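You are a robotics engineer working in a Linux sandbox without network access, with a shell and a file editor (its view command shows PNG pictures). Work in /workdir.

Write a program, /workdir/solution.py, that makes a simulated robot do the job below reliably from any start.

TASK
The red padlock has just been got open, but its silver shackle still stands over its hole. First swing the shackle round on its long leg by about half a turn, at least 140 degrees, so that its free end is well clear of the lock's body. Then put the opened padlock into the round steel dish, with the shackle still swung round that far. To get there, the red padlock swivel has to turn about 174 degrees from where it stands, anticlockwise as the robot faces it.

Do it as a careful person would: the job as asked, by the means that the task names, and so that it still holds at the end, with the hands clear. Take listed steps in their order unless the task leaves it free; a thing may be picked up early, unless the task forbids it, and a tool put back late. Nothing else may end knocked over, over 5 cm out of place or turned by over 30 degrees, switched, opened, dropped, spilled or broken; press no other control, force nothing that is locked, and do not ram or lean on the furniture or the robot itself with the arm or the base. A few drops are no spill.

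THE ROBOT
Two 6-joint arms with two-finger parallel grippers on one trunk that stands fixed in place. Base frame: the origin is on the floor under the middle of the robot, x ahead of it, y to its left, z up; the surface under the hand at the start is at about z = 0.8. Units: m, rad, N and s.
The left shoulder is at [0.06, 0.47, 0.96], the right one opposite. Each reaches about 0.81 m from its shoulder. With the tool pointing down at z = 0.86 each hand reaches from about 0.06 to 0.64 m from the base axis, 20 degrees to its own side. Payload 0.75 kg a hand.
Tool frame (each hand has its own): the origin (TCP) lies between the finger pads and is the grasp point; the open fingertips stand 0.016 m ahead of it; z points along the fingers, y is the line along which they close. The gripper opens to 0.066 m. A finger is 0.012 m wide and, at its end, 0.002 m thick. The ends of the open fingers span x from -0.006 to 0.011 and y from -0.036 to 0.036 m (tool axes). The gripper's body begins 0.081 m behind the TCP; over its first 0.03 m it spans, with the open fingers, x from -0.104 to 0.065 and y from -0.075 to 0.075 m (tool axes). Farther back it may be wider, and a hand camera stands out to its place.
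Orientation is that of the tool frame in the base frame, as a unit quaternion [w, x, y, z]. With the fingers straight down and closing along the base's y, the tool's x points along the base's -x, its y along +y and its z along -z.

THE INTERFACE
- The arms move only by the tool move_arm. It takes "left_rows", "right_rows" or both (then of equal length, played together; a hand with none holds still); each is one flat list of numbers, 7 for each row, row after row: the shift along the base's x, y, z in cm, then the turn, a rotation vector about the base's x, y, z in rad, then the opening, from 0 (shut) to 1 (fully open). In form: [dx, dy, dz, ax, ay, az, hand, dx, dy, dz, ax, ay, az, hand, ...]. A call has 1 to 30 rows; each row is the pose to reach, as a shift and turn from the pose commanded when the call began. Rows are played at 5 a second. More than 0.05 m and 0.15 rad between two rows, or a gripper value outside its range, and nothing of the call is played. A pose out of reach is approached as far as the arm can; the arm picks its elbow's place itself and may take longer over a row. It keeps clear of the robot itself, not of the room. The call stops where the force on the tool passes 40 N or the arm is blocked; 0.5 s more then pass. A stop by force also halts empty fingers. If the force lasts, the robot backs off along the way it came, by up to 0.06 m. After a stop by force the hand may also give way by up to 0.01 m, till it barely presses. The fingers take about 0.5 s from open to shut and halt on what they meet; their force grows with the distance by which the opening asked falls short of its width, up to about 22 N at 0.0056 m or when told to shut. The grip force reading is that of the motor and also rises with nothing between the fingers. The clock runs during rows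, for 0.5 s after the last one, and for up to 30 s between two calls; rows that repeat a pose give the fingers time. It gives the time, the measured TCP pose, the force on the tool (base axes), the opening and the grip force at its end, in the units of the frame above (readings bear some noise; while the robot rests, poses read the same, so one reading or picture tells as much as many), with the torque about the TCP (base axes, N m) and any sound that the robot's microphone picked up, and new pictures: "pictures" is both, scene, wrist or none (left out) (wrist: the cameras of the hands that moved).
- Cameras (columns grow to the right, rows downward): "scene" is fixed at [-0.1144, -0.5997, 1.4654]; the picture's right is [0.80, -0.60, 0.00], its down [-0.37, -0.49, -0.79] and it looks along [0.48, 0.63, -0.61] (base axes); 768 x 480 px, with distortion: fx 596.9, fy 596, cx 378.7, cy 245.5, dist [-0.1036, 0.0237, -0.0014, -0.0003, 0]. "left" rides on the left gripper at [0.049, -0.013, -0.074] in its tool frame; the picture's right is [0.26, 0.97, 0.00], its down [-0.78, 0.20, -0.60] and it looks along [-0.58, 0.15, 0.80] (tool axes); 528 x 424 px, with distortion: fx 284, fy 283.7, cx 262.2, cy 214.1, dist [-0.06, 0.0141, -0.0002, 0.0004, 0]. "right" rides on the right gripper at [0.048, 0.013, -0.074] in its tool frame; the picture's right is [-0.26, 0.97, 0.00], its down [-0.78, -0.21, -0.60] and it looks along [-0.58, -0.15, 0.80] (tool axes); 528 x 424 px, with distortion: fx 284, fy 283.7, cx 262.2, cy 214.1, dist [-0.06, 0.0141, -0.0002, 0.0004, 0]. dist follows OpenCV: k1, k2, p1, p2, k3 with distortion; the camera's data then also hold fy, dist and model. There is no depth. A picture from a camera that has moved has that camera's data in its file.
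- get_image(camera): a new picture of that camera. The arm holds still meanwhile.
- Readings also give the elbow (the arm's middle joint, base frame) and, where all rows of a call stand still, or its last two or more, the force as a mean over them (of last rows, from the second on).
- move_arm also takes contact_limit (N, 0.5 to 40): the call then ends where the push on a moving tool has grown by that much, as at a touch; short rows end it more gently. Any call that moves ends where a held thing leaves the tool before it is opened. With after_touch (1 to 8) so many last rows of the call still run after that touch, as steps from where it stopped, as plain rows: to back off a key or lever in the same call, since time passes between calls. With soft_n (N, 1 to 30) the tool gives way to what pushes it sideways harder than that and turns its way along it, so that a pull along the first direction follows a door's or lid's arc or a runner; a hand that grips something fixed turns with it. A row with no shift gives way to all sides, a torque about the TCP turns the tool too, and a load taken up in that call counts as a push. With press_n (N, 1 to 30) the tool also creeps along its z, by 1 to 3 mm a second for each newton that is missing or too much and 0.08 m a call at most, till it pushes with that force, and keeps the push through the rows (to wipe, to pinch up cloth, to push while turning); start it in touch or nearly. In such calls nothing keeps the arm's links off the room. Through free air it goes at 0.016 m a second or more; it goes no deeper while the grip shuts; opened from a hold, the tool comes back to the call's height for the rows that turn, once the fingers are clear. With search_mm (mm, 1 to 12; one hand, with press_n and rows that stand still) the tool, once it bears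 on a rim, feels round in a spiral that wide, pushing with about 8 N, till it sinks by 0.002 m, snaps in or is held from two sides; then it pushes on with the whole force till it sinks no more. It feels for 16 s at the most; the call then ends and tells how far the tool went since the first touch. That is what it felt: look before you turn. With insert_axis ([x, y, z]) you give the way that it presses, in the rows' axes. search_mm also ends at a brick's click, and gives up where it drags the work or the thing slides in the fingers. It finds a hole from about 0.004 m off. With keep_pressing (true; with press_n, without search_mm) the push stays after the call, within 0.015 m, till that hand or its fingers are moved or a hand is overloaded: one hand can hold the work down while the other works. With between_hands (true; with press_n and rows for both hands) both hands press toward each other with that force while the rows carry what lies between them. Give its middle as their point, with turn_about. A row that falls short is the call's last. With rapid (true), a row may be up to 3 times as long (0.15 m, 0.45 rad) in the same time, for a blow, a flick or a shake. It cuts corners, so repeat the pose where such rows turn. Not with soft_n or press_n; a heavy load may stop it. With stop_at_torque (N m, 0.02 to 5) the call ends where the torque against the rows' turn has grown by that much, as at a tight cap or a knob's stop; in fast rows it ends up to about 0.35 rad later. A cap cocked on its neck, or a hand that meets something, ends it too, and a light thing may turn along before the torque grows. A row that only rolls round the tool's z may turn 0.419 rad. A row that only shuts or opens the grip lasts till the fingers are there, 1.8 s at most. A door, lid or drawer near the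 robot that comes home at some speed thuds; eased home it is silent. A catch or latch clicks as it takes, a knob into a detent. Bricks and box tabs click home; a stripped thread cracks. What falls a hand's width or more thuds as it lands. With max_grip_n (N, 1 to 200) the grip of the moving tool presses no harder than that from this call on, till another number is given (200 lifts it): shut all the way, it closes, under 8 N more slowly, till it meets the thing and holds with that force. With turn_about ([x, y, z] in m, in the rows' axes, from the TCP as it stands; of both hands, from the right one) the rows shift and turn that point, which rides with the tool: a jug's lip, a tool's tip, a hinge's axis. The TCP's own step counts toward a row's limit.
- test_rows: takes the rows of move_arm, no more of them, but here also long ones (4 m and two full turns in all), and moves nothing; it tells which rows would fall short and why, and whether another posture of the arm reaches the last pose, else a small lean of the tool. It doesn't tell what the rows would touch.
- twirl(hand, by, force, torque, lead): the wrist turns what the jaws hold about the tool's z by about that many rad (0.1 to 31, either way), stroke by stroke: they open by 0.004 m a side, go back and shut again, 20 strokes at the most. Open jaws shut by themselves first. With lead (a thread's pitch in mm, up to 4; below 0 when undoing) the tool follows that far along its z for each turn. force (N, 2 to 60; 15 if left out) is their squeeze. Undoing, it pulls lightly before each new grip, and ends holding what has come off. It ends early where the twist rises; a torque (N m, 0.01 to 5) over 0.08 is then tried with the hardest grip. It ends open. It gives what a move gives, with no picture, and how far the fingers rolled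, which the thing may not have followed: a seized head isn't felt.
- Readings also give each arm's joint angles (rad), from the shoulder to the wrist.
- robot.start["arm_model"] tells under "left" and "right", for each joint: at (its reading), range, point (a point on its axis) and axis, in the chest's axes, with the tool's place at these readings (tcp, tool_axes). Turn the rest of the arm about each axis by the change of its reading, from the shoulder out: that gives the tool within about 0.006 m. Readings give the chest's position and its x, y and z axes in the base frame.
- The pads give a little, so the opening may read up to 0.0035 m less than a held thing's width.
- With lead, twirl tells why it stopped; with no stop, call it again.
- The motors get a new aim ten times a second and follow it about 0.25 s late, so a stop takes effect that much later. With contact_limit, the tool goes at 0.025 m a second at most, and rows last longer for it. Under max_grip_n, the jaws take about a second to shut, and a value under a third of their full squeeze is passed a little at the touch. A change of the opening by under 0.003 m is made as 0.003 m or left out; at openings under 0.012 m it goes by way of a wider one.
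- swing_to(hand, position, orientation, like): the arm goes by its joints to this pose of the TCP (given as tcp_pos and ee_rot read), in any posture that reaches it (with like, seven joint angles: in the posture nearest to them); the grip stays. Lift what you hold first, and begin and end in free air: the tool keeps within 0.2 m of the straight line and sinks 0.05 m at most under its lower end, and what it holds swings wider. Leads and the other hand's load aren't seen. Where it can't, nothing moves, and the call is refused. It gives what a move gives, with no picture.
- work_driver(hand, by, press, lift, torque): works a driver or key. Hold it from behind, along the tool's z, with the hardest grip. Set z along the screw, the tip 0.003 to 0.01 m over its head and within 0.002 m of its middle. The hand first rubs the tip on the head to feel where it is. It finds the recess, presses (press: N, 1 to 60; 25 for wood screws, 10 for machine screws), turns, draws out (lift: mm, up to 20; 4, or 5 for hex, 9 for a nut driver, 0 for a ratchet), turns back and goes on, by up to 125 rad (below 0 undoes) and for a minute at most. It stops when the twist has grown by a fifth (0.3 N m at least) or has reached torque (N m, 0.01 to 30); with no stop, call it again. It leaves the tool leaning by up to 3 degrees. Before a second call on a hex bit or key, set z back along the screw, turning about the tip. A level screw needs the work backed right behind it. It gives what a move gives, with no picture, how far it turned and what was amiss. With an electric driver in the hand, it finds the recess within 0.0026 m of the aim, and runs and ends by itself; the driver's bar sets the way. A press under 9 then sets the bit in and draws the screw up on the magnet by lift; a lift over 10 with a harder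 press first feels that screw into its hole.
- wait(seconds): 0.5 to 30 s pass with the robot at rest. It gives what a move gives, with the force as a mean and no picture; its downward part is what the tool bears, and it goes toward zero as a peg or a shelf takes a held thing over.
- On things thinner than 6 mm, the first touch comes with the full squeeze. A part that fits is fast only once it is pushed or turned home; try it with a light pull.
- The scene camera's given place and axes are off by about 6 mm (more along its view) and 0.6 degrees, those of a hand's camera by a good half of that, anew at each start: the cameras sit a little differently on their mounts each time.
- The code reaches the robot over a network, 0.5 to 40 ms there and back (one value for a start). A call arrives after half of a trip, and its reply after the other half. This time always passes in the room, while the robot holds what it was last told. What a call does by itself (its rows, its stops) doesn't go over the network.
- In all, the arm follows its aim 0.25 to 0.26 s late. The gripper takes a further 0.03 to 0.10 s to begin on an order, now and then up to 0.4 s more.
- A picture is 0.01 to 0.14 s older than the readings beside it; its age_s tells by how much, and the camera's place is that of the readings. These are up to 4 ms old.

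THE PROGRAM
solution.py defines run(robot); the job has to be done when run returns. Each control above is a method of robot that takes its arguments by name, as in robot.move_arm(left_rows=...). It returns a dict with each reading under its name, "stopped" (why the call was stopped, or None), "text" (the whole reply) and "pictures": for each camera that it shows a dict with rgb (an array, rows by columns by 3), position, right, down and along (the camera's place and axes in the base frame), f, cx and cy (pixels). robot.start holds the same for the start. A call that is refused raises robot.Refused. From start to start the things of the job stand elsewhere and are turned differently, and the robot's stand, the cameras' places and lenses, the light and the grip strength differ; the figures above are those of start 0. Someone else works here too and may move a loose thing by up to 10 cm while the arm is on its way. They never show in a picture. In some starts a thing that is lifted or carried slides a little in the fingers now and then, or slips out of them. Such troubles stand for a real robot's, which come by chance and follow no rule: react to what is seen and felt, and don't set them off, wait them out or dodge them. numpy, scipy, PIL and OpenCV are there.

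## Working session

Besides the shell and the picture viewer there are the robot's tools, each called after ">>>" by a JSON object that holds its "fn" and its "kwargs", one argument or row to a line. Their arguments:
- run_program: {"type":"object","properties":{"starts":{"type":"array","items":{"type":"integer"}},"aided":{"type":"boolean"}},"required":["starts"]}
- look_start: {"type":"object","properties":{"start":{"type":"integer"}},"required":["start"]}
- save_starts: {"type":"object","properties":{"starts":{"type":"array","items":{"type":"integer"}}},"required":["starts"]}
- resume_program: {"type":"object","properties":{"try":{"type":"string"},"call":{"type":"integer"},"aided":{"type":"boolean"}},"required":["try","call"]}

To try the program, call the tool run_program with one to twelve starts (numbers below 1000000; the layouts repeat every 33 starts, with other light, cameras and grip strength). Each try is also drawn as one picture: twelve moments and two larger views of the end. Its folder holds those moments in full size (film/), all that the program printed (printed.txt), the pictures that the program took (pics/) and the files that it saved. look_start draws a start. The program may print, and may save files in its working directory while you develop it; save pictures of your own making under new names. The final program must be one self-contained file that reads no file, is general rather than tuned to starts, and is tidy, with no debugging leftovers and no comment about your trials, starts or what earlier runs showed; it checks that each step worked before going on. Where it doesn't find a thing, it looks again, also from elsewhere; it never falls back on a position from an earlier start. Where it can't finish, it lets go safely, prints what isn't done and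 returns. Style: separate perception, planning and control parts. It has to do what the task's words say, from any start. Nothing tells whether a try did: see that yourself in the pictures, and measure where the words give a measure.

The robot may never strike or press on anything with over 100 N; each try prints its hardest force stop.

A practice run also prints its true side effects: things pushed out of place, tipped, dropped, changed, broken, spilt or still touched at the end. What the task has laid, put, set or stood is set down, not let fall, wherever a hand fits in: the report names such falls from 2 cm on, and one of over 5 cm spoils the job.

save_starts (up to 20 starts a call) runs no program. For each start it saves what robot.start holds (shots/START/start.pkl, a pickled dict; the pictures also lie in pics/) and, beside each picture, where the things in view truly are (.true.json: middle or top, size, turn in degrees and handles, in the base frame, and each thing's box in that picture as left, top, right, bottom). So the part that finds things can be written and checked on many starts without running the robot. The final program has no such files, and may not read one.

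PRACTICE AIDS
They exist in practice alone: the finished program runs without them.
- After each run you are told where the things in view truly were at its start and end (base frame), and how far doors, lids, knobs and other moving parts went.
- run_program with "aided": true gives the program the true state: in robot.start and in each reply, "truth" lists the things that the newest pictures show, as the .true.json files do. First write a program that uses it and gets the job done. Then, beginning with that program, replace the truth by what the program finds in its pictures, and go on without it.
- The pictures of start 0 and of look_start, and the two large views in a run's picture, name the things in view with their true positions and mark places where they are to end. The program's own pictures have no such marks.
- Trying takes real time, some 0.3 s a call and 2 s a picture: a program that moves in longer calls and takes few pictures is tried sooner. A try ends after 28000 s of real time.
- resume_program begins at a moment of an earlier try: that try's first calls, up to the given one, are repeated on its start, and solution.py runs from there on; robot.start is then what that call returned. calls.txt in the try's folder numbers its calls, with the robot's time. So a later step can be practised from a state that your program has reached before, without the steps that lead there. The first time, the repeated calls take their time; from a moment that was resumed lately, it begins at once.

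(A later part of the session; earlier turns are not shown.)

>>> {"fn": "run_program", "kwargs": {
  "starts": [64,234,100,101,102,103]
}}

```text
start 64: the program ran to its end; ended at 95 s after 62 calls; force stops 0; side effects: none; picture: runs/030_start64/film.png
truly, at the start (base frame, m): red padlock middle [0.439, 0.0, 0.808], turned -91.0 degrees; steel parts dish middle [0.382, -0.144, 0.821], turned -111.0 degrees; red padlock shackle middle [0.404, 0.001, 0.807], slid to 0.008 (shut 0.0, open 0.008); red padlock key middle [0.457, 0.0, 0.808], turned -91.0 degrees; twenty-two millimetre spanner middle [0.538, -0.239, 0.804], turned -88.0 degrees; blue padlock shackle middle [0.632, 0.029, 0.809], slid to 0.0001 (shut 0.0, open 0.009); blue padlock middle [0.662, 0.042, 0.809], turned -65.0 degrees; blue padlock key middle [0.681, 0.05, 0.809], turned -65.0 degrees; vice jaw middle [0.62, 0.42, 0.87], slid to -0.0 (shut 0.0, open 0.08)
truly, at the end (base frame, m): red padlock middle [0.391, -0.144, 0.822], turned -41.0 degrees; steel parts dish middle [0.382, -0.144, 0.821], turned -111.0 degrees; red padlock shackle middle [0.349, -0.154, 0.821], slid to 0.008 (shut 0.0, open 0.008); red padlock key middle [0.403, -0.13, 0.822], turned -41.0 degrees; twenty-two millimetre spanner middle [0.538, -0.239, 0.804], turned -88.0 degrees; twenty-four millimetre spanner middle [0.546, -0.515, 0.805], turned 91.0 degrees
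truly, parts that move: red padlock shackle slides from 0 (shut) to 8 (open) mm: 8 at the start, 8 to 8 on the way, 8 at the end; blue padlock shackle slides from 0 (shut) to 9 (open) mm: 0.1 at the start, 0.1 to 0.1 on the way, 0.1 at the end; vice jaw slides from 0 (shut) to 80 (open) mm: -0 at the start, -0 to -0 on the way, -0 at the end; small padlock shackle slides from 0 (shut) to 8 (open) mm: 0.1 at the start, 0.1 to 0.1 on the way, 0.1 at the end
Done: the opened padlock lies in the dish.

start 234: the program ran to its end; ended at 122 s after 80 calls; force stops 0; side effects: none; picture: runs/030_start234/film.png
truly, at the start (base frame, m): red padlock middle [0.489, 0.0, 0.808], turned -90.0 degrees; steel parts dish middle [0.376, -0.193, 0.821], turned -117.0 degrees; twenty-two millimetre spanner middle [0.588, -0.239, 0.804], turned -88.0 degrees; red padlock shackle middle [0.454, 0.001, 0.807], slid to 0.008 (shut 0.0, open 0.008); red padlock key middle [0.507, 0.0, 0.808], turned -90.0 degrees; twenty-four millimetre spanner middle [0.596, -0.515, 0.805], turned 91.0 degrees; small padlock shackle middle [0.746, -0.332, 0.844], slid to 0.0001 (shut 0.0, open 0.008); small padlock middle [0.746, -0.332, 0.816], turned 145.0 degrees
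truly, at the end (base frame, m): red padlock middle [0.382, -0.193, 0.822], turned -38.0 degrees; steel parts dish middle [0.376, -0.193, 0.821], turned -117.0 degrees; red padlock shackle middle [0.341, -0.206, 0.821], slid to 0.008 (shut 0.0, open 0.008); red padlock key middle [0.394, -0.179, 0.822], turned -38.0 degrees; twenty-two millimetre spanner middle [0.588, -0.239, 0.804], turned -88.0 degrees; twenty-four millimetre spanner middle [0.596, -0.515, 0.805], turned 91.0 degrees
truly, parts that move: red padlock shackle slides from 0 (shut) to 8 (open) mm: 8 at the start, 8 to 8 on the way, 8 at the end; small padlock shackle slides from 0 (shut) to 8 (open) mm: 0.1 at the start, 0.1 to 0.1 on the way, 0.1 at the end; vice jaw slides from 0 (shut) to 80 (open) mm: -0 at the start, -0 to -0 on the way, -0 at the end; blue padlock shackle slides from 0 (shut) to 9 (open) mm: 0.1 at the start, 0.1 to 0.1 on the way, 0.1 at the end
Done: the opened padlock lies in the dish.

start 100: the program ran to its end; ended at 85 s after 55 calls; force stops 0; side effects: none; picture: runs/030_start100/film.png
truly, at the start (base frame, m): red padlock middle [0.389, 0.1, 0.808], turned -90.0 degrees; steel parts dish middle [0.287, -0.091, 0.821], turned -163.0 degrees; twenty-two millimetre spanner middle [0.488, -0.139, 0.804], turned -88.0 degrees; red padlock shackle middle [0.354, 0.101, 0.807], slid to 0.008 (shut 0.0, open 0.008); red padlock key middle [0.407, 0.1, 0.808], turned -90.0 degrees; small padlock shackle middle [0.646, -0.232, 0.844], slid to 0.0001 (shut 0.0, open 0.008); small padlock middle [0.646, -0.232, 0.816], turned 145.0 degrees; blue padlock shackle middle [0.582, 0.129, 0.809], slid to 0.0001 (shut 0.0, open 0.009); twenty-four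 millimetre spanner middle [0.496, -0.415, 0.805], turned 91.0 degrees; blue padlock middle [0.612, 0.142, 0.809], turned -65.0 degrees; blue padlock key middle [0.631, 0.15, 0.809], turned -65.0 degrees; seventeen millimetre spanner middle [0.721, -0.143, 0.803], turned -109.0 degrees
truly, at the end (base frame, m): red padlock middle [0.277, -0.1, 0.822], turned -156.0 degrees; steel parts dish middle [0.287, -0.091, 0.821], turned -163.0 degrees; twenty-four millimetre spanner middle [0.496, -0.415, 0.805], turned 91.0 degrees; red padlock key middle [0.285, -0.116, 0.822], turned -156.0 degrees; twenty-two millimetre spanner middle [0.488, -0.139, 0.804], turned -88.0 degrees; red padlock shackle middle [0.286, -0.057, 0.823], slid to 0.008 (shut 0.0, open 0.008); large lock nut middle [0.52, -0.605, 0.813], turned -90.0 degrees; small padlock shackle middle [0.646, -0.232, 0.844], slid to 0.0001 (shut 0.0, open 0.008); big padlock shackle middle [0.663, -0.484, 0.852], slid to 0.0001 (shut 0.0, open 0.011); blue padlock shackle middle [0.582, 0.129, 0.809], slid to 0.0001 (shut 0.0, open 0.009); small padlock middle [0.646, -0.232, 0.816], turned 145.0 degrees
truly, parts that move: red padlock shackle slides from 0 (shut) to 8 (open) mm: 8 at the start, 8 to 8 on the way, 8 at the end; small padlock shackle slides from 0 (shut) to 8 (open) mm: 0.1 at the start, 0.1 to 0.1 on the way, 0.1 at the end; blue padlock shackle slides from 0 (shut) to 9 (open) mm: 0.1 at the start, 0.1 to 0.1 on the way, 0.1 at the end; big padlock shackle slides from 0 (shut) to 11 (open) mm: 0.1 at the start, 0.1 to 0.1 on the way, 0.1 at the end
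Done: the opened padlock lies in the dish.

start 101: the program ran to its end; ended at 130 s after 87 calls; force stops 0; side effects: none; picture: runs/030_start101/film.png
truly, at the start (base frame, m): red padlock middle [0.439, 0.1, 0.808], turned -91.0 degrees; steel parts dish middle [0.376, -0.071, 0.821], turned -164.0 degrees; red padlock shackle middle [0.404, 0.101, 0.807], slid to 0.008 (shut 0.0, open 0.008); red padlock key middle [0.457, 0.1, 0.808], turned -91.0 degrees; twenty-two millimetre spanner middle [0.538, -0.139, 0.804], turned -88.0 degrees; blue padlock shackle middle [0.632, 0.129, 0.809], slid to 0.0001 (shut 0.0, open 0.009); blue padlock middle [0.662, 0.142, 0.809], turned -65.0 degrees; vice jaw middle [0.62, 0.52, 0.87], slid to -0.0 (shut 0.0, open 0.08); blue padlock key middle [0.681, 0.15, 0.809], turned -65.0 degrees; small padlock shackle middle [0.696, -0.232, 0.844], slid to 0.0001 (shut 0.0, open 0.008); twenty-four millimetre spanner middle [0.546, -0.415, 0.805], turned 91.0 degrees; small padlock middle [0.696, -0.232, 0.816], turned 145.0 degrees
truly, at the end (base frame, m): red padlock middle [0.384, -0.073, 0.822], turned -44.0 degrees; steel parts dish middle [0.376, -0.071, 0.821], turned -164.0 degrees; twenty-four millimetre spanner middle [0.546, -0.415, 0.805], turned 91.0 degrees; red padlock shackle middle [0.341, -0.081, 0.821], slid to 0.008 (shut 0.0, open 0.008); red padlock key middle [0.397, -0.06, 0.822], turned -44.0 degrees; twenty-two millimetre spanner middle [0.538, -0.139, 0.804], turned -88.0 degrees; large lock nut middle [0.57, -0.605, 0.813], turned -90.0 degrees
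truly, parts that move: red padlock shackle slides from 0 (shut) to 8 (open) mm: 8 at the start, 8 to 8 on the way, 8 at the end; blue padlock shackle slides from 0 (shut) to 9 (open) mm: 0.1 at the start, 0.1 to 0.1 on the way, 0.1 at the end; vice jaw slides from 0 (shut) to 80 (open) mm: -0 at the start, -0 to -0 on the way, -0 at the end; small padlock shackle slides from 0 (shut) to 8 (open) mm: 0.1 at the start, 0.1 to 0.1 on the way, 0.1 at the end
Done: the opened padlock lies in the dish.

start 102: the program ran to its end; ended at 125 s after 82 calls; force stops 0; side effects: none; picture: runs/030_start102/film.png
truly, at the start (base frame, m): red padlock middle [0.489, 0.0, 0.808], turned -91.0 degrees; steel parts dish middle [0.376, -0.193, 0.821], turned -117.0 degrees; red padlock shackle middle [0.454, 0.001, 0.807], slid to 0.008 (shut 0.0, open 0.008); red padlock key middle [0.507, 0.0, 0.808], turned -91.0 degrees; twenty-two millimetre spanner middle [0.588, -0.239, 0.804], turned -88.0 degrees
truly, at the end (base frame, m): red padlock middle [0.382, -0.191, 0.822], turned -38.0 degrees; steel parts dish middle [0.376, -0.193, 0.821], turned -117.0 degrees; red padlock shackle middle [0.341, -0.204, 0.821], slid to 0.008 (shut 0.0, open 0.008); red padlock key middle [0.394, -0.177, 0.822], turned -38.0 degrees; twenty-two millimetre spanner middle [0.588, -0.239, 0.804], turned -88.0 degrees; twenty-four millimetre spanner middle [0.596, -0.515, 0.805], turned 91.0 degrees
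truly, parts that move: red padlock shackle slides from 0 (shut) to 8 (open) mm: 8 at the start, 8 to 8 on the way, 8 at the end; vice jaw slides from 0 (shut) to 80 (open) mm: -0 at the start, -0 to -0 on the way, -0 at the end; blue padlock shackle slides from 0 (shut) to 9 (open) mm: 0.1 at the start, 0.1 to 0.1 on the way, 0.1 at the end; small padlock shackle slides from 0 (shut) to 8 (open) mm: 0.1 at the start, 0.1 to 0.1 on the way, 0.1 at the end
Done: the opened padlock lies in the dish.

start 103: the program ran to its end; ended at 274 s after 170 calls; force stops 0; side effects: none; picture: runs/030_start103/film.png
truly, at the start (base frame, m): red padlock middle [0.439, 0.0, 0.808], turned -91.0 degrees; steel parts dish middle [0.319, -0.198, 0.821], turned 113.0 degrees; red padlock shackle middle [0.404, 0.001, 0.807], slid to 0.008 (shut 0.0, open 0.008); red padlock key middle [0.457, 0.0, 0.808], turned -91.0 degrees; blue padlock shackle middle [0.632, 0.029, 0.809], slid to 0.0001 (shut 0.0, open 0.009); blue padlock middle [0.662, 0.042, 0.809], turned -65.0 degrees; twenty-two millimetre spanner middle [0.538, -0.239, 0.804], turned -88.0 degrees; blue padlock key middle [0.681, 0.05, 0.809], turned -65.0 degrees; vice jaw middle [0.62, 0.42, 0.87], slid to -0.0 (shut 0.0, open 0.08)
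truly, at the end (base frame, m): red padlock middle [0.316, -0.205, 0.822], turned 175.0 degrees; steel parts dish middle [0.322, -0.202, 0.821], turned 121.0 degrees; red padlock key middle [0.315, -0.223, 0.822], turned 175.0 degrees; red padlock shackle middle [0.344, -0.172, 0.825], slid to 0.008 (shut 0.0, open 0.008); twenty-two millimetre spanner middle [0.538, -0.239, 0.804], turned -88.0 degrees; vice jaw middle [0.62, 0.42, 0.87], slid to -0.0 (shut 0.0, open 0.08); twenty-four millimetre spanner middle [0.546, -0.515, 0.805], turned 91.0 degrees
truly, parts that move: red padlock shackle slides from 0 (shut) to 8 (open) mm: 8 at the start, 8 to 8 on the way, 8 at the end; blue padlock shackle slides from 0 (shut) to 9 (open) mm: 0.1 at the start, 0.1 to 0.1 on the way, 0.1 at the end; vice jaw slides from 0 (shut) to 80 (open) mm: -0 at the start, -0 to -0 on the way, -0 at the end; small padlock shackle slides from 0 (shut) to 8 (open) mm: 0.1 at the start, 0.1 to 0.1 on the way, 0.1 at the end; red padlock cylinder turns from 0 (shut) to 75 (open) degrees: -0 at the start, -0 to -0 on the way, -0 at the end
Looking again, as the lock slipped out of the fingers.
Looking again, as the lock slipped out of the fingers.
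Done: the opened padlock lies in the dish.
```

```bash
cd /workdir && for s in 64 234 100 101 102; do grep -h "follow_lying_lock" runs/030_start$s/trace.txt | tail -1; done; grep -v "^[0-9]* \(pick\|advance/pick\|pick/settle\|swing/push\|line_up\|push\)" runs/030_start103/trace.txt | cut -c1-170 | grep -v "plan_look\|red_places\|find_end_face\|fit_dish" | head -150
```

```text
   [22] follow_lying_lock: p[ 390.2 -140.5  824.7] x[-0.71 -0.71 -0.03] z[ 0.01 -0.05  1.  ] phi 179 b 0.81 w 0.98 (0.2s)
   [28] follow_lying_lock: p[ 381.6 -194.   822.5] x[-0.69 -0.72  0.01] z[ 0.05 -0.03  1.  ] phi 177 b 0.84 w 0.97 (0.2s)
   [21] follow_lying_lock: p[ 271.8 -105.1  827.5] x[-0.36  0.92 -0.14] z[-0.01  0.14  0.99] phi 180 b 0.70 w 1.01 (0.2s)
   [31] follow_lying_lock: p[384.5 -74.6 821.1] x[-0.71 -0.7   0.02] z[0.03 0.01 1.  ] phi -179 b 0.81 w 0.91 (0.2s)
   [29] follow_lying_lock: p[ 381.9 -192.9  821.9] x[-0.7  -0.71 -0.  ] z[ 0.03 -0.04  1.  ] phi 175 b 0.80 w 0.90 (0.2s)
   [0] find_dish: [ 0.3322 -0.1982  0.814 ] (1.5s)
4 park/travel right n8 p[ 299. -360. 1068.] err[-0.7  0.1 -2. ][-0.1  0.  -0. ] F[11.  6.  7.] gap 0.0661 
8 find_lock/travel left n7 p[386.  -1. 911.] err[-0.5 -0.8 -1.7][0.1 0.5 0.3] F[-5. 12.  2.] gap 0.0661 
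   [2] find_lying_lock: p[433.3  18.8 792.1] x[-0.99 -0.06  0.12] z[0.12 0.04 0.99] phi -7 b 0.86 w 0.93 (0.5s)
   grasp cost 5.8 left 0.064 p[-0.4  0.  10.2] x[ 0.97  0.   -0.26] z[-0.26  0.   -0.97]
   [3] follow_lying_lock: p[432.7   7.9 803.9] x[-1.   -0.05  0.03] z[0.03 0.05 1.  ] phi 5 b 0.67 w 1.03 (0.2s)
   [4] follow_lying_lock: p[437.6  11.8 801.7] x[-0.99 -0.05  0.13] z[0.13 0.04 0.99] phi -7 b 0.83 w 0.96 (0.2s)
   [5] follow_lying_lock: p[439.3   9.9 805.6] x[-1.   -0.05  0.08] z[0.07 0.04 1.  ] phi -1 b 0.70 w 1.00 (0.1s)
   [6] follow_lying_lock: p[441.4  11.5 804.9] x[-0.99 -0.06  0.13] z[0.13 0.05 0.99] phi -7 b 0.69 w 0.96 (0.2s)
   [7] follow_lying_lock: p[441.6  10.3 806.2] x[-0.99 -0.05  0.15] z[0.15 0.04 0.99] phi -10 b 0.84 w 0.97 (0.2s)
   [8] find_held_lock: p[ 2.6  0.6 11.3] x[ 0.96 -0.   -0.27] z[-0.27 -0.01 -0.96] phi -11 b 0.70 w 0.98 (0.7s)
   [9] find_dish: [ 0.3302 -0.1986  0.814 ] (1.6s)
   [10] plan_station: cost 1.0 None None p[370.5   7.1 859.2] x[-0.   -0.91  0.42] z[ 0.01 -0.42 -0.91] (0.1s)
29 swing/travel left n18 p[370.   5. 860.] err[-0.7 -1.8  0.4][-0.1  0.1 -0.6] F[ 16. -18.  -5.] gap 0.0371 
   [10] find_held_lock: p[ 3.2  0.4 11.9] x[ 0.96  0.   -0.27] z[-0.27 -0.07 -0.96] phi -12 b 0.71 w 0.98 (0.7s)
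35 face_lock/travel right n18 p[ 359. -101.  936.] err[ 1.  -1.  -2.6][-0.4 -0.2  0.3] F[-9. -9.  2.] gap 0.0 
36 swing/face_lock right n2 p[359. -69. 912.] err[0.1 0.3 0.4][0.2 0.2 0. ] F[ -8. -10.   2.] gap 0.0 
37 swing/face_lock right n2 p[353. -86. 894.] err[ 2.9 -1.1  0.1][ 0.1 -0.1 -0.3] F[11.  9. -5.] gap 0.0 
   [13] find_swing: 0.2792526803190927 (0.1s)
   [14] find_fingertips [ 2.9 -1.1 -0.9]
   [15] find_held_lock: p[ 3.4  0.4 11.7] x[ 0.96  0.   -0.28] z[-0.27 -0.07 -0.96] phi 176 b 0.73 w 0.98 (0.8s)
60 swing/face_lock right n2 p[357. -71. 916.] err[-0.2 -1.3 -1.9][0.  0.1 0.3] F[-12.  -8.   0.] gap 0.0 
61 swing/face_lock right n1 p[348. -79. 906.] err[-0.5  0.9 -0.3][-0.1 -0.2  0.3] F[11.  8. -5.] gap 0.0 
   [18] find_swing: -3.07177948351002 (0.1s)
67 park/travel right n18 p[ 300. -360. 1071.] err[0.1 0.3 0.8][ 0.3  0.2 -0.1] F[ 1. -0. -8.] gap 0.0 
   [19] find_dish: [ 0.3318 -0.1986  0.814 ] (2.5s)
   [20] plan_placing: cost inf None None None (0.0s)
   [20] plan_relay: cost 0.3 None None p[370.    0.5 819.6] x[-0.96 -0.02 -0.27] z[ 0.28 -0.07 -0.96] (0.4s)
74 lay_aside/travel left n16 p[370.  -1. 845.] err[-0.  -1.4  0.8][-0.2 -0.1  0.8] F[ 3. -4.  5.] gap 0.0371 
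75 lay_down/settle left n1 p[371.   1. 843.] err[ 1.   0.4 -2.7][ 0.  -0.   0.3] F[ 14. -24.  -5.] gap 0.0371 
76 lay_aside/lay_down left n2 p[371.   1. 830.] err[ 0.9  0.4 -1.1][-0.1  0.1  1.1] F[ 2. -5.  5.] gap 0.0371 
77 lay_aside/lay_down left n2 p[372.   1. 818.] err[2.4 0.6 1.5][-0.1 -0.5  0.1] F[  5. -11.   7.] gap 0.0373 
81 lay_aside/lay_down left n9 p[338.   7. 880.] err[-0.   2.2  3. ][-0.3 -0.6 -0.1] F[ 11. -20.  -4.] gap 0.0502 
   [20] follow_lying_lock: p[365.6   1.7 800. ] x[-0.99  0.06  0.11] z[0.11 0.03 0.99] phi 173 b 0.84 w 0.96 (0.2s)
   grasp cost 0.3 right 0.064 p[-0.4  0.  10.2] x[ 0.97  0.   -0.26] z[-0.26  0.   -0.97]
85 park/travel left n14 p[ 298.  360. 1069.] err[-2.   0.2 -1.2][ 0.5  0.5 -0.1] F[  1.  -1. -10.] gap 0.0502 
   [21] follow_lying_lock: p[371.1  -3.9 806.4] x[-1.    0.03 -0.03] z[-0.03 -0.01  1.  ] phi 174 b 0.86 w 1.04 (0.2s)
   [22] follow_lying_lock: p[367.8  -3.7 807.7] x[-1.    0.02 -0.03] z[-0.03  0.03  1.  ] phi 166 b 0.81 w 0.66 (0.2s)
   [23] follow_lying_lock: p[367.6  -4.3 807.3] x[-1.    0.02 -0.02] z[-0.02  0.01  1.  ] phi 165 b 0.67 w 0.58 (0.1s)
   [24] follow_lying_lock: p[366.3  -4.3 807.7] x[-1.    0.01 -0.  ] z[-0.    0.01  1.  ] phi 168 b 0.73 w 0.70 (0.2s)
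   [25] find_held_lock: p[ 2.4 -0.2 10.9] x[ 0.96  0.   -0.28] z[-0.28  0.01 -0.96] phi 169 b 0.71 w 0.65 (0.8s)
   [26] find_dish: [ 0.3306 -0.1986  0.814 ] (1.7s)
   [27] plan_placing: cost 0.0 None None p[ 326.4 -187.6  832.6] x[ 0.96 -0.   -0.28] z[-0.28 -0.01 -0.96] (0.0s)
   CALL ['travel', '_follow', 'follow', 'play'] stopped in row 20 (right hand): the held thing left the tool; the commanded pose is now the measured one [] [ 0.735  0.374
115 lay_in_dish/travel right n50 p[ 327. -186.  887.] err[ 0.3  2.  10. ][-1.6 -1.  -2.7] F[4. 4. 1.] gap 0.0 stopped in row 20 (right hand): the held thing left the tool
Looking again, as the lock slipped out of the fingers.
119 let_go right n10 p[ 347. -181.  975.] err[ 4.5  2.9 10.6][ 0.7 -1.5  0. ] F[-2. -0. -8.] gap 0.0 
120 let_go/regain_posture right n1 p[ 349. -180.  978.] err[2.3 1.1 3. ][ 0.1 -0.6 -0.2] F[-2. -2. -8.] gap 0.0 
   CALL ['run', 'finish', 'let_go', 'regain_posture'] None [] [ 0.433 -0.291  1.864  0.002  1.59   0.421] [ 0.4298 -0.3128  1.8635  0.0004  1.5914  0.4287]
   [27] find_dish: [ 0.3316 -0.1986  0.814 ] (1.6s)
129 find_lock/travel right n9 p[ 298. -184.  930.] err[-0.1  4.1  3.7][ 0.2 -0.2 -0.1] F[ -7. -12.  -0.] gap 0.0639 
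   [29] find_lying_lock: p[ 327.1 -177.7  822.8] x[ 0.93 -0.35  0.06] z[-0.05  0.05  1.  ] phi 97 b 0.71 w 0.52 (0.6s)
   [30] find_dish: [ 0.3218 -0.188   0.814 ] (0.6s)
   grasp cost 0.9 right 0.064 p[-0.4  0.  10.2] x[ 0.97  0.   -0.26] z[-0.26  0.   -0.97]
   [31] follow_lying_lock: p[ 329.4 -181.9  814. ] x[ 0.94 -0.33 -0.01] z[-0.   -0.03  1.  ] phi 102 b 0.67 w 0.60 (0.2s)
   [32] follow_lying_lock: p[ 321.8 -180.   809.7] x[ 0.95 -0.29 -0.08] z[0.09 0.02 1.  ] phi 115 b 0.57 w 0.48 (0.2s)
   [33] follow_lying_lock: p[ 323.6 -183.5  816. ] x[ 0.93 -0.35  0.06] z[-0.07 -0.03  1.  ] phi 97 b 0.61 w 0.76 (0.2s)
   [34] follow_lying_lock: p[ 313.6 -173.1  807.2] x[ 0.96 -0.29  0.01] z[0.   0.03 1.  ] phi 159 b 0.53 w 0.36 (0.3s)
   [35] follow_lying_lock: p[ 324.3 -181.4  818.4] x[ 0.94 -0.34  0.04] z[-0.05 -0.    1.  ] phi 99 b 0.61 w 0.57 (0.2s)
   [36] follow_lying_lock: p[ 326.1 -182.1  816.4] x[ 0.95 -0.31 -0.03] z[ 0.02 -0.02  1.  ] phi 103 b 0.59 w 0.51 (0.2s)
   [37] follow_lying_lock: p[ 323.9 -182.3  814.5] x[ 0.95 -0.3  -0.06] z[ 0.05 -0.02  1.  ] phi 107 b 0.59 w 0.53 (0.2s)
   [38] follow_lying_lock: p[ 323.7 -183.5  817.3] x[ 0.94 -0.33  0.05] z[-0.06 -0.02  1.  ] phi 99 b 0.54 w 0.56 (0.2s)
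   [39] find_held_lock: p[-4.4 -1.8 17.3] x[ 0.94 -0.01 -0.33] z[-0.33  0.02 -0.94] phi 106 b 0.50 w 0.46 (0.7s)
   [40] plan_relay: cost 0.9 None None p[362.   -5.9 822.4] x[-0.68 -0.66 -0.33] z[ 0.22  0.24 -0.94] (0.4s)
   CALL ['travel', '_follow', 'follow', 'play'] stopped in row 4 (right hand): the held thing left the tool; the commanded pose is now the measured one [] [ 0.698  0.347 
157 lay_aside/travel right n38 p[ 328. -176.  891.] err[ -34.4 -170.3   43.2][ -1.   -2.7 116.4] F[3. 3. 2.] gap 0.0 stopped in row 4 (right hand): the held thing left th
Looking again, as the lock slipped out of the fingers.
161 let_go right n10 p[ 346. -180.  976.] err[1.  3.3 8.8][ 0.9 -0.9  0.1] F[-3.  0. -8.] gap 0.0 
162 let_go/regain_posture right n1 p[ 346. -180.  978.] err[ 0.6 -0.5  1.9][-0. -0.  0.] F[-1.  1. -6.] gap 0.0 
   CALL ['run', 'finish', 'let_go', 'regain_posture'] None [] [ 0.433 -0.29   1.862  0.002  1.588  0.424] [ 0.4298 -0.3128  1.8635  0.0004  1.5914  0.4287]
   [40] find_dish: [ 0.329  -0.2036  0.814 ] (1.8s)
170 find_lock/travel right n9 p[ 308. -176.  925.] err[ 1.8  1.  -1.4][ 0.5  0.1 -0.3] F[-5. -8.  2.] gap 0.0637 
   [42] find_lying_lock: p[ 336.5 -167.9  821.8] x[ 0.99 -0.13  0.1 ] z[-0.1   0.03  0.99] phi 98 b 0.79 w 0.54 (0.9s)
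   [43] find_dish: [ 0.3202 -0.1936  0.814 ] (0.9s)
   grasp cost 5.9 right 0.046 p[-0.4  0.  10.2] x[ 0.97  0.   -0.26] z[-0.26  0.   -0.97]
   [44] follow_lying_lock: p[ 338.9 -170.9  817. ] x[ 0.99 -0.13  0.01] z[-0.02 -0.04  1.  ] phi 97 b 0.66 w 0.51 (0.2s)
   [45] follow_lying_lock: p[ 334.9 -172.4  816. ] x[ 0.99 -0.13  0.02] z[-0.02 -0.02  1.  ] phi 101 b 0.51 w 0.67 (0.2s)
   [46] follow_lying_lock: p[ 330.7 -169.8  812.5] x[ 0.99 -0.04 -0.13] z[0.13 0.08 0.99] phi 117 b 0.47 w 0.47 (0.3s)
   [47] follow_lying_lock: p[ 325.6 -166.3  811.4] x[ 1.   -0.09 -0.01] z[0.02 0.14 0.99] phi 106 b 0.43 w 0.43 (0.9s)
   [48] follow_lying_lock: p[ 334.5 -167.2  819.8] x[ 0.99 -0.1   0.06] z[-0.04  0.13  0.99] phi 97 b 0.41 w 0.52 (0.8s)
   [49] find_held_lock: p[ 6.9 -0.4 10.8] x[ 0.97  0.   -0.23] z[-0.23 -0.03 -0.97] phi 99 b 0.40 w 0.56 (0.8s)
   [50] find_dish: [ 0.333  -0.2022  0.814 ] (2.6s)
   [51] plan_station: cost 0.9 None None p[370.8 -11.  856.4] x[-0.01  0.89  0.45] z[-0.03  0.45 -0.89] (0.1s)
214 swing/travel right n60 p[368. -13. 850.] err[-2.4 -2.4 -6.9][-0.7  0.5  0.2] F[ 1. -1.  5.] gap 0.0371 
   [51] find_held_lock: p[ 6.1  0.1 11.1] x[ 0.95  0.03 -0.31] z[-0.31 -0.02 -0.95] phi 92 b 0.66 w 0.57 (0.7s)
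220 face_lock/travel left n17 p[364.  90. 936.] err[ 6.   1.  -0.3][ 0.5 -0.9  1. ] F[-12.  10.   1.] gap 0.0 
221 swing/face_lock left n3 p[357.  58. 910.] err[ 0.  -1.9  1.1][-0.  -0.3 -0.1] F[-11.  12.   3.] gap 0.0 
223 swing/face_lock left n1 p[372.  51. 914.] err[-0.3 -0.9 -1.6][ 0.5 -0.3 -0.3] F[-14.  10.   0.] gap 0.0 
   [54] find_swing: 1.9198621771937625 (0.1s)
   [55] find_fingertips None
   [56] find_fingertips [-2.9  6.   0.8]
   [57] find_held_lock: p[ 5.9 -0.1 11.6] x[ 0.96  0.02 -0.3 ] z[-0.29 -0.03 -0.96] phi 160 b 0.74 w 0.68 (1.0s)
248 swing/face_lock left n5 p[354.  61. 900.] err[-1.  -0.2 -1.9][ 0.1  0.2 -0.2] F[ 15. -12.  -5.] gap 0.0 
249 swing/face_lock left n2 p[374.  51. 913.] err[0.8 0.1 1.7][-0.  -0.3  0.3] F[-14.  10.   0.] gap 0.0 
   [60] find_swing: 2.827433388230814 (0.1s)
255 park/travel left n17 p[ 297.  360. 1069.] err[-2.9  0.2 -1.4][-0.5  0.6 -0.5] F[ 3. -3. -7.] gap 0.0 
   [61] find_dish: [ 0.3348 -0.2012  0.814 ] (2.3s)
   [62] plan_placing: cost 0.0 None None p[ 324.4 -208.4  834.3] x[-0.03  0.96 -0.29] z[-0.03 -0.3  -0.96] (0.0s)
261 lay_in_dish/travel right n14 p[ 324. -207.  881.] err[0.  1.3 3. ][ 0.7 -0.   0. ] F[1. 3. 5.] gap 0.0371 
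   [62] find_held_lock: p[ 5.9 -0.2 12.4] x[ 0.96  0.02 -0.27] z[-0.27 -0.03 -0.96] phi 157 b 0.70 w 0.63 (0.2s)
   [63] find_dish: [ 0.3244 -0.1942  0.814 ] (0.7s)
263 lay_down/settle right n2 p[ 313. -201.  882.] err[-1.5  0.8  1. ][ 0.4  0.1 -0.6] F[11. 12. -4.] gap 0.0371 
265 lay_in_dish/lay_down right n5 p[ 314. -201.  846.] err[-0.5  0.4 -1.2][-0.1 -0.2 -0.2] F[2. 3. 5.] gap 0.0371 
266 lay_in_dish/lay_down right n2 p[ 315. -202.  832.] err[ 1.2 -0.4  0.5][ 0.1 -0.1  0. ] F[0. 3. 7.] gap 0.0371 
270 lay_in_dish/lay_down right n9 p[ 315. -169.  892.] err[-0.2  0.8 -0.8][ 0.2 -0.3  0.2] F[ 0. -2. -8.] gap 0.05 
   [64] follow_lying_lock: p[ 319.3 -195.   818.3] x[-0.02  1.   -0.09] z[-0.03  0.08  1.  ] phi 156 b 0.64 w 0.98 (0.2s)
274 park/travel right n17 p[ 301. -362. 1070.] err[ 1.  -2.1 -0.5][-0.1  0.6 -0. ] F[ 0.  2. -9.] gap 0.05 
   [65] find_dish: [ 0.3338 -0.2016  0.814 ] (1.7s)
Done: the opened padlock lies in the dish.
```

View /workdir/runs/030_start103/film.png

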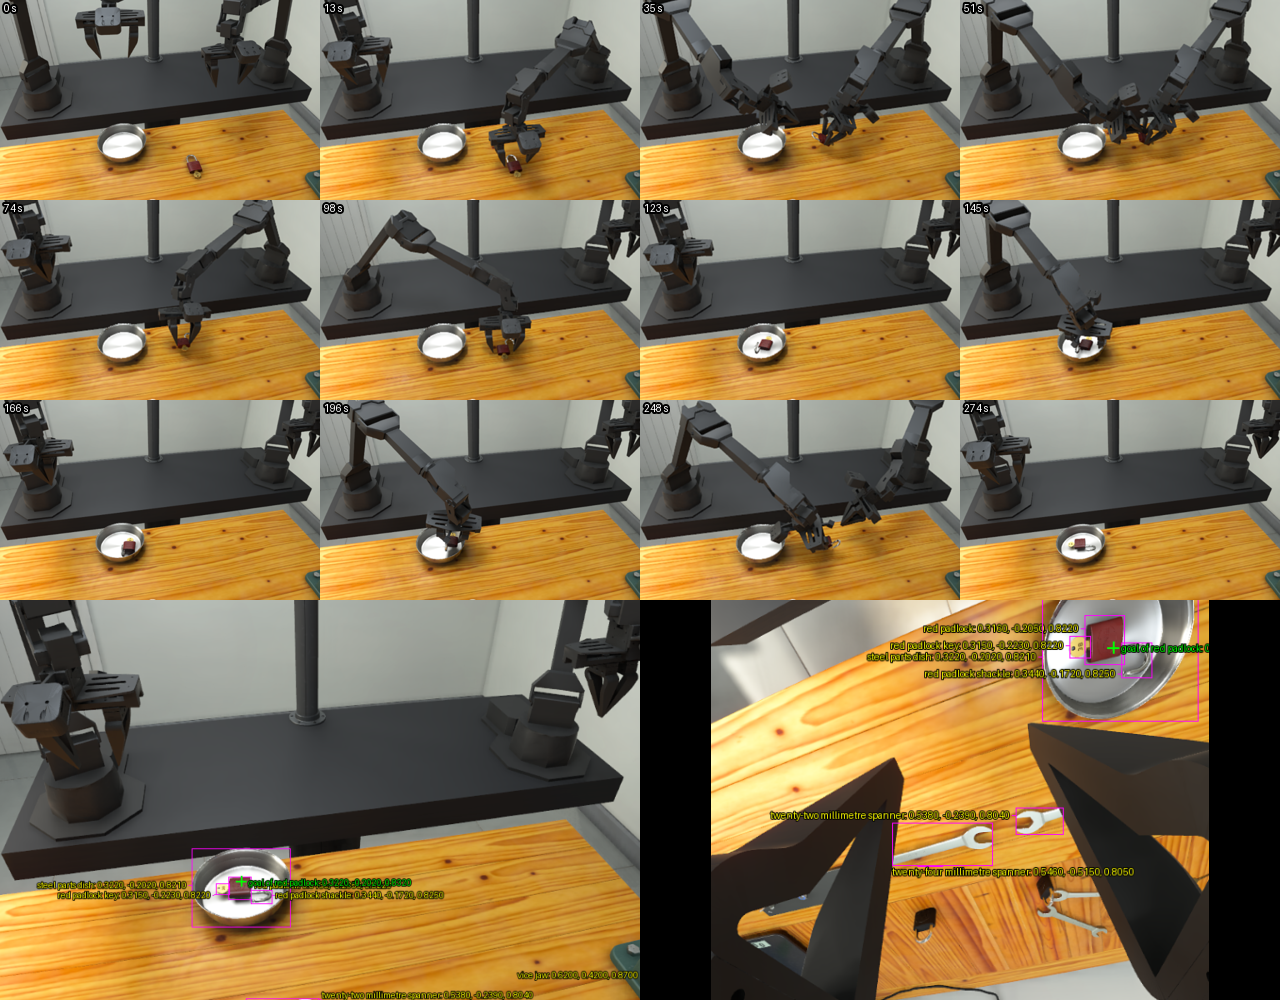

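```bash
cd /workdir && python show.py 030_start103 29 31 32 34 36 38 39 42 46 47 48 49
```

```text
(no output)
```

View /workdir/v/a.png

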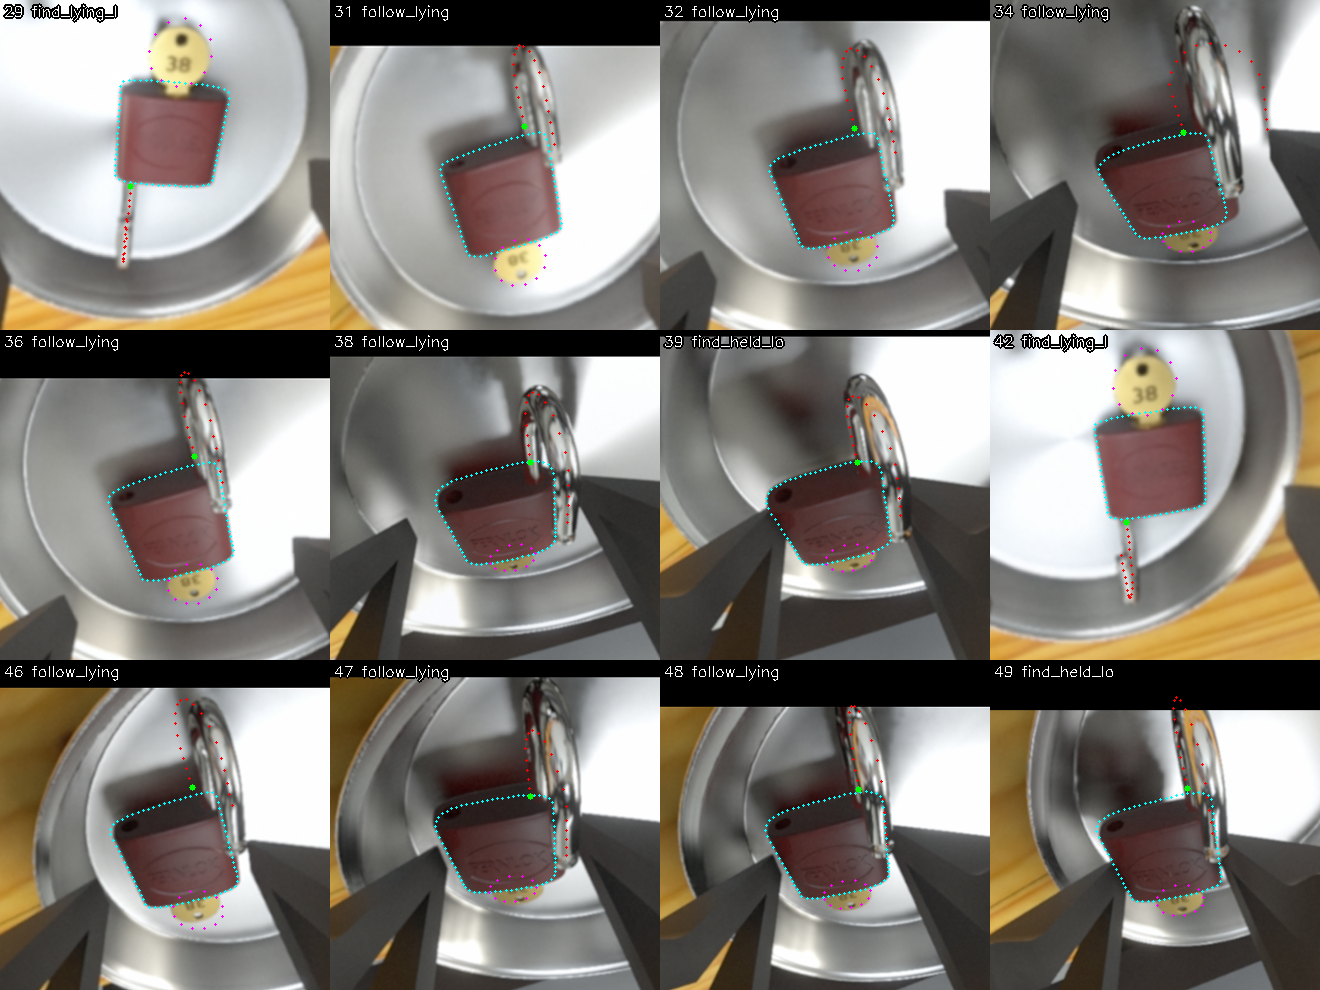

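```bash
cd /workdir && awk '/\[31\] follow/,/\[40\] plan_relay/' runs/030_start103/trace.txt | cut -c1-150; awk '/\[44\] follow/,/\[49\] find_held/' runs/030_start103/trace.txt | cut -c1-150; cat show.py t33.py
```

```text
   [31] follow_lying_lock: p[ 329.4 -181.9  814. ] x[ 0.94 -0.33 -0.01] z[-0.   -0.03  1.  ] phi 102 b 0.67 w 0.60 (0.2s)
138 advance/pick right n3 p[ 340. -186.  868.] err[-0.3  0.7 -0. ][ 0.2 -0.2 -0.3] F[1. 3. 6.] gap 0.0639 
   [32] follow_lying_lock: p[ 321.8 -180.   809.7] x[ 0.95 -0.29 -0.08] z[0.09 0.02 1.  ] phi 115 b 0.57 w 0.48 (0.2s)
139 advance/pick right n2 p[ 332. -181.  840.] err[ 2.4 -0.2 -0.7][-0.  -0.3 -0.2] F[-10. -10.   2.] gap 0.0639 
   [33] follow_lying_lock: p[ 323.6 -183.5  816. ] x[ 0.93 -0.35  0.06] z[-0.07 -0.03  1.  ] phi 97 b 0.61 w 0.76 (0.2s)
142 pick/settle right n7 p[ 327. -185.  845.] err[ 0.8  0.7 -0.6][-0.1 -0.1  0.1] F[12.  9. -3.] gap 0.0639 
143 advance/pick right n3 p[ 325. -184.  830.] err[ 2.5 -0.6  5.9][ 0.4 -0.5 -0.2] F[ 7.  3. 23.] gap 0.0646 
   [34] follow_lying_lock: p[ 313.6 -173.1  807.2] x[ 0.96 -0.29  0.01] z[0.   0.03 1.  ] phi 159 b 0.53 w 0.36 (0.3s)
145 advance/pick right n4 p[ 325. -174.  829.] err[12.  -1.1 15.6][ 1.4 -1.8 -0.8] F[ -6. -17.  22.] gap 0.0632 
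   [35] follow_lying_lock: p[ 324.3 -181.4  818.4] x[ 0.94 -0.34  0.04] z[-0.05 -0.    1.  ] phi 99 b 0.61 w 0.57 (0.2s)
146 advance/pick right n3 p[ 332. -186.  873.] err[-0.8 -1.   0.4][ 0.1  0.2 -0.1] F[ -1.   0. -10.] gap 0.0639 
   [36] follow_lying_lock: p[ 326.1 -182.1  816.4] x[ 0.95 -0.31 -0.03] z[ 0.02 -0.02  1.  ] phi 103 b 0.59 w 0.51 (0.2s)
148 advance/pick right n2 p[ 332. -184.  846.] err[ 0.6  0.4 -1.7][ 0.2 -0.2  0.2] F[-10.  -9.   3.] gap 0.0639 
   [37] follow_lying_lock: p[ 323.9 -182.3  814.5] x[ 0.95 -0.3  -0.06] z[ 0.05 -0.02  1.  ] phi 107 b 0.59 w 0.53 (0.2s)
149 pick/settle right n1 p[ 330. -185.  844.] err[ 0.3 -0.1  0.5][-0.1 -0.5  0.2] F[-11.  -8.   1.] gap 0.0639 
150 advance/pick right n3 p[ 328. -183.  828.] err[ 3.8 -0.8  5.6][ 0.4 -0.3 -0. ] F[ 5. -0. 14.] gap 0.0632 
   [38] follow_lying_lock: p[ 323.7 -183.5  817.3] x[ 0.94 -0.33  0.05] z[-0.06 -0.02  1.  ] phi 99 b 0.54 w 0.56 (0.2s)
154 pick/lift right n3 p[ 326. -180.  847.] err[-1.3  0.1 -1.2][-0.1  0.2  0.7] F[ -1.  -1. -10.] gap 0.0373 
   [39] find_held_lock: p[-4.4 -1.8 17.3] x[ 0.94 -0.01 -0.33] z[-0.33  0.02 -0.94] phi 106 b 0.50 w 0.46 (0.7s)
   [40] plan_relay: cost 0.9 None None p[362.   -5.9 822.4] x[-0.68 -0.66 -0.33] z[ 0.22  0.24 -0.94] (0.4s)
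   [44] follow_lying_lock: p[ 338.9 -170.9  817. ] x[ 0.99 -0.13  0.01] z[-0.02 -0.04  1.  ] phi 97 b 0.66 w 0.51 (0.2s)
182 advance/pick right n3 p[ 348. -176.  871.] err[-1.2 -1.2 -0.2][-0.4  0.2  0. ] F[2. 2. 6.] gap 0.0457 
   [45] follow_lying_lock: p[ 334.9 -172.4  816. ] x[ 0.99 -0.13  0.02] z[-0.02 -0.02  1.  ] phi 101 b 0.51 w 0.67 (0.2s)
183 advance/pick right n2 p[ 339. -173.  849.] err[-0.2  0.8  1.7][-0.1 -0.3  0.1] F[3. 1. 5.] gap 0.0457 
   [46] follow_lying_lock: p[ 330.7 -169.8  812.5] x[ 0.99 -0.04 -0.13] z[0.13 0.08 0.99] phi 117 b 0.47 w 0.47 (0.3s)
186 pick/settle right n8 p[ 342. -167.  845.] err[2.2 0.9 3.7][ 0.3 -0.1  0.4] F[-12. -11.   4.] gap 0.0455 
187 pick/settle right n1 p[ 340. -167.  842.] err[0.8 0.7 0.5][ 0.5 -0.2  0.2] F[4. 1. 8.] gap 0.0457 
188 advance/pick right n3 p[ 334. -169.  829.] err[2.3 0.1 8.3][ 0.5 -0.5 -0.1] F[ 6. -1. 21.] gap 0.0454 
   [47] follow_lying_lock: p[ 325.6 -166.3  811.4] x[ 1.   -0.09 -0.01] z[0.02 0.14 0.99] phi 106 b 0.43 w 0.43 (0.9s)
191 advance/pick right n5 p[ 331. -166.  830.] err[ 5.8 -0.7 12.2][ 0.7 -1.2 -0.3] F[10.  2. 10.] gap 0.0452 
   [48] follow_lying_lock: p[ 334.5 -167.2  819.8] x[ 0.99 -0.1   0.06] z[-0.04  0.13  0.99] phi 97 b 0.41 w 0.52 (0.8s)
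195 pick/lift right n3 p[ 327. -162.  848.] err[-2.7  2.  -1.8][-0.1 -0.1  0.1] F[ -1.  -1. -10.] gap 0.0371 
   [49] find_held_lock: p[ 6.9 -0.4 10.8] x[ 0.97  0.   -0.23] z[-0.23 -0.03 -0.97] phi 99 b 0.40 w 0.56 (0.8s)
from devtools import *
import sys
def load(run): return pickle.load(open(sorted(glob.glob(f'runs/{run}'.rstrip('/')) or glob.glob(f'runs/{run}*'))[0]+'/log.pkl','rb'))
def view(e): return S.View(e[1],S.Pose(*e[2]))
def sight(x): return S.Sighting(S.Pose(x[0],x[1]),*x[2:])
def tile(e,size=220):
    v=view(e); r=e[4]; n=e[0]
    if n in('find_dish','red_places') or r is None and n!='tips':
        im=e[1]['rgb'][...,::-1].copy()
        if n=='find_dish' and r is not None:
            for u in v.project(r+[0,0,.028]+.073*S.ring(40)): cv2.circle(im,(int(np.clip(u[0],-9,2000)),int(np.clip(u[1],-9,2000))),3,(0,0,255),-1)
        if n=='red_places':
            for p in r: cv2.circle(im,tuple(int(t) for t in v.project(p)),25,(255,0,0),3)
        return cv2.resize(im,None,fx=size/im.shape[1],fy=size/im.shape[1],interpolation=cv2.INTER_AREA)
    if n=='find_swing': return draw(v,S.Pose(*e[3][0]),r,size,S.END_FACE)
    if n=='find_end_face': return draw(v,S.Pose(*r),0,size,S.END_FACE)
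    if n=='tips':
        im=cv2.resize(e[1]['rgb'][...,::-1],None,fx=3,fy=3,interpolation=cv2.INTER_CUBIC); T=S.Pose(*e[3][0])
        for sh,col in((np.zeros(3),(0,0,255)),(r,(0,255,0))):
            if sh is None: continue
            for u in v.project(T.shifted(sh)@S.outline(v,T.shifted(sh),S.SHUT_FINGERS,120)[0]): cv2.circle(im,tuple(int(np.clip(t,-9,3000)) for t in 3*u+1),3,col,-1)
        c=int(3*v.project(np.zeros(3))[0]); return cv2.resize(im[:500,max(c-250,0):max(c-250,0)+500],(size,size),interpolation=cv2.INTER_AREA)
    if n=='tip':
        L=sight(e[3][0]); T=S.Pose(*r); im=e[1]['rgb'][...,::-1].copy(); im=cv2.resize(im,None,fx=3,fy=3,interpolation=cv2.INTER_CUBIC)
        for k in(-10,-5,0,5,10): cv2.circle(im,tuple(int(t) for t in 3*v.project(T@(S.FINGERTIP+[0,0,k/1000]))+1),4,(0,0,255) if k else (0,255,0),-1)
        c=int(3*v.project(L.pose.p)[0]); return cv2.resize(im[:600,max(c-300,0):max(c-300,0)+600],(size,size),interpolation=cv2.INTER_AREA)
    return draw(v,S.Pose(r[0],r[1]),r[2],size)
if __name__=='__main__':
    log=load(sys.argv[1]); idx=[int(a) for a in sys.argv[2:]] or range(len(log)); size=220 if len(idx)>12 else 330 if len(idx)>6 else 440
    cv2.imwrite('v/a.png',mont([tile(log[i],size) for i in idx],1320//size,1,[f'{i} {log[i][0][:12]}'+(' NONE' if log[i][4] is None else '') for i in idx]))
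from show import *
import sys
log=load(sys.argv[1]); T=[]
for i in map(int,sys.argv[2:]):
    e=log[i]; v=view(e); r=getattr(S,e[0])(v,*[sight(x) for x in e[3]])
    print(i,e[0],None if r is None else ((r.pose.p*1000).round(),round(r.swing/S.DEG),round(r.body,2),round(r.wire,2)))
    if r: T.append(draw(v,r.pose,r.swing,330))
cv2.imwrite('v/a.png',mont(T,4,1,sys.argv[2:]))
```

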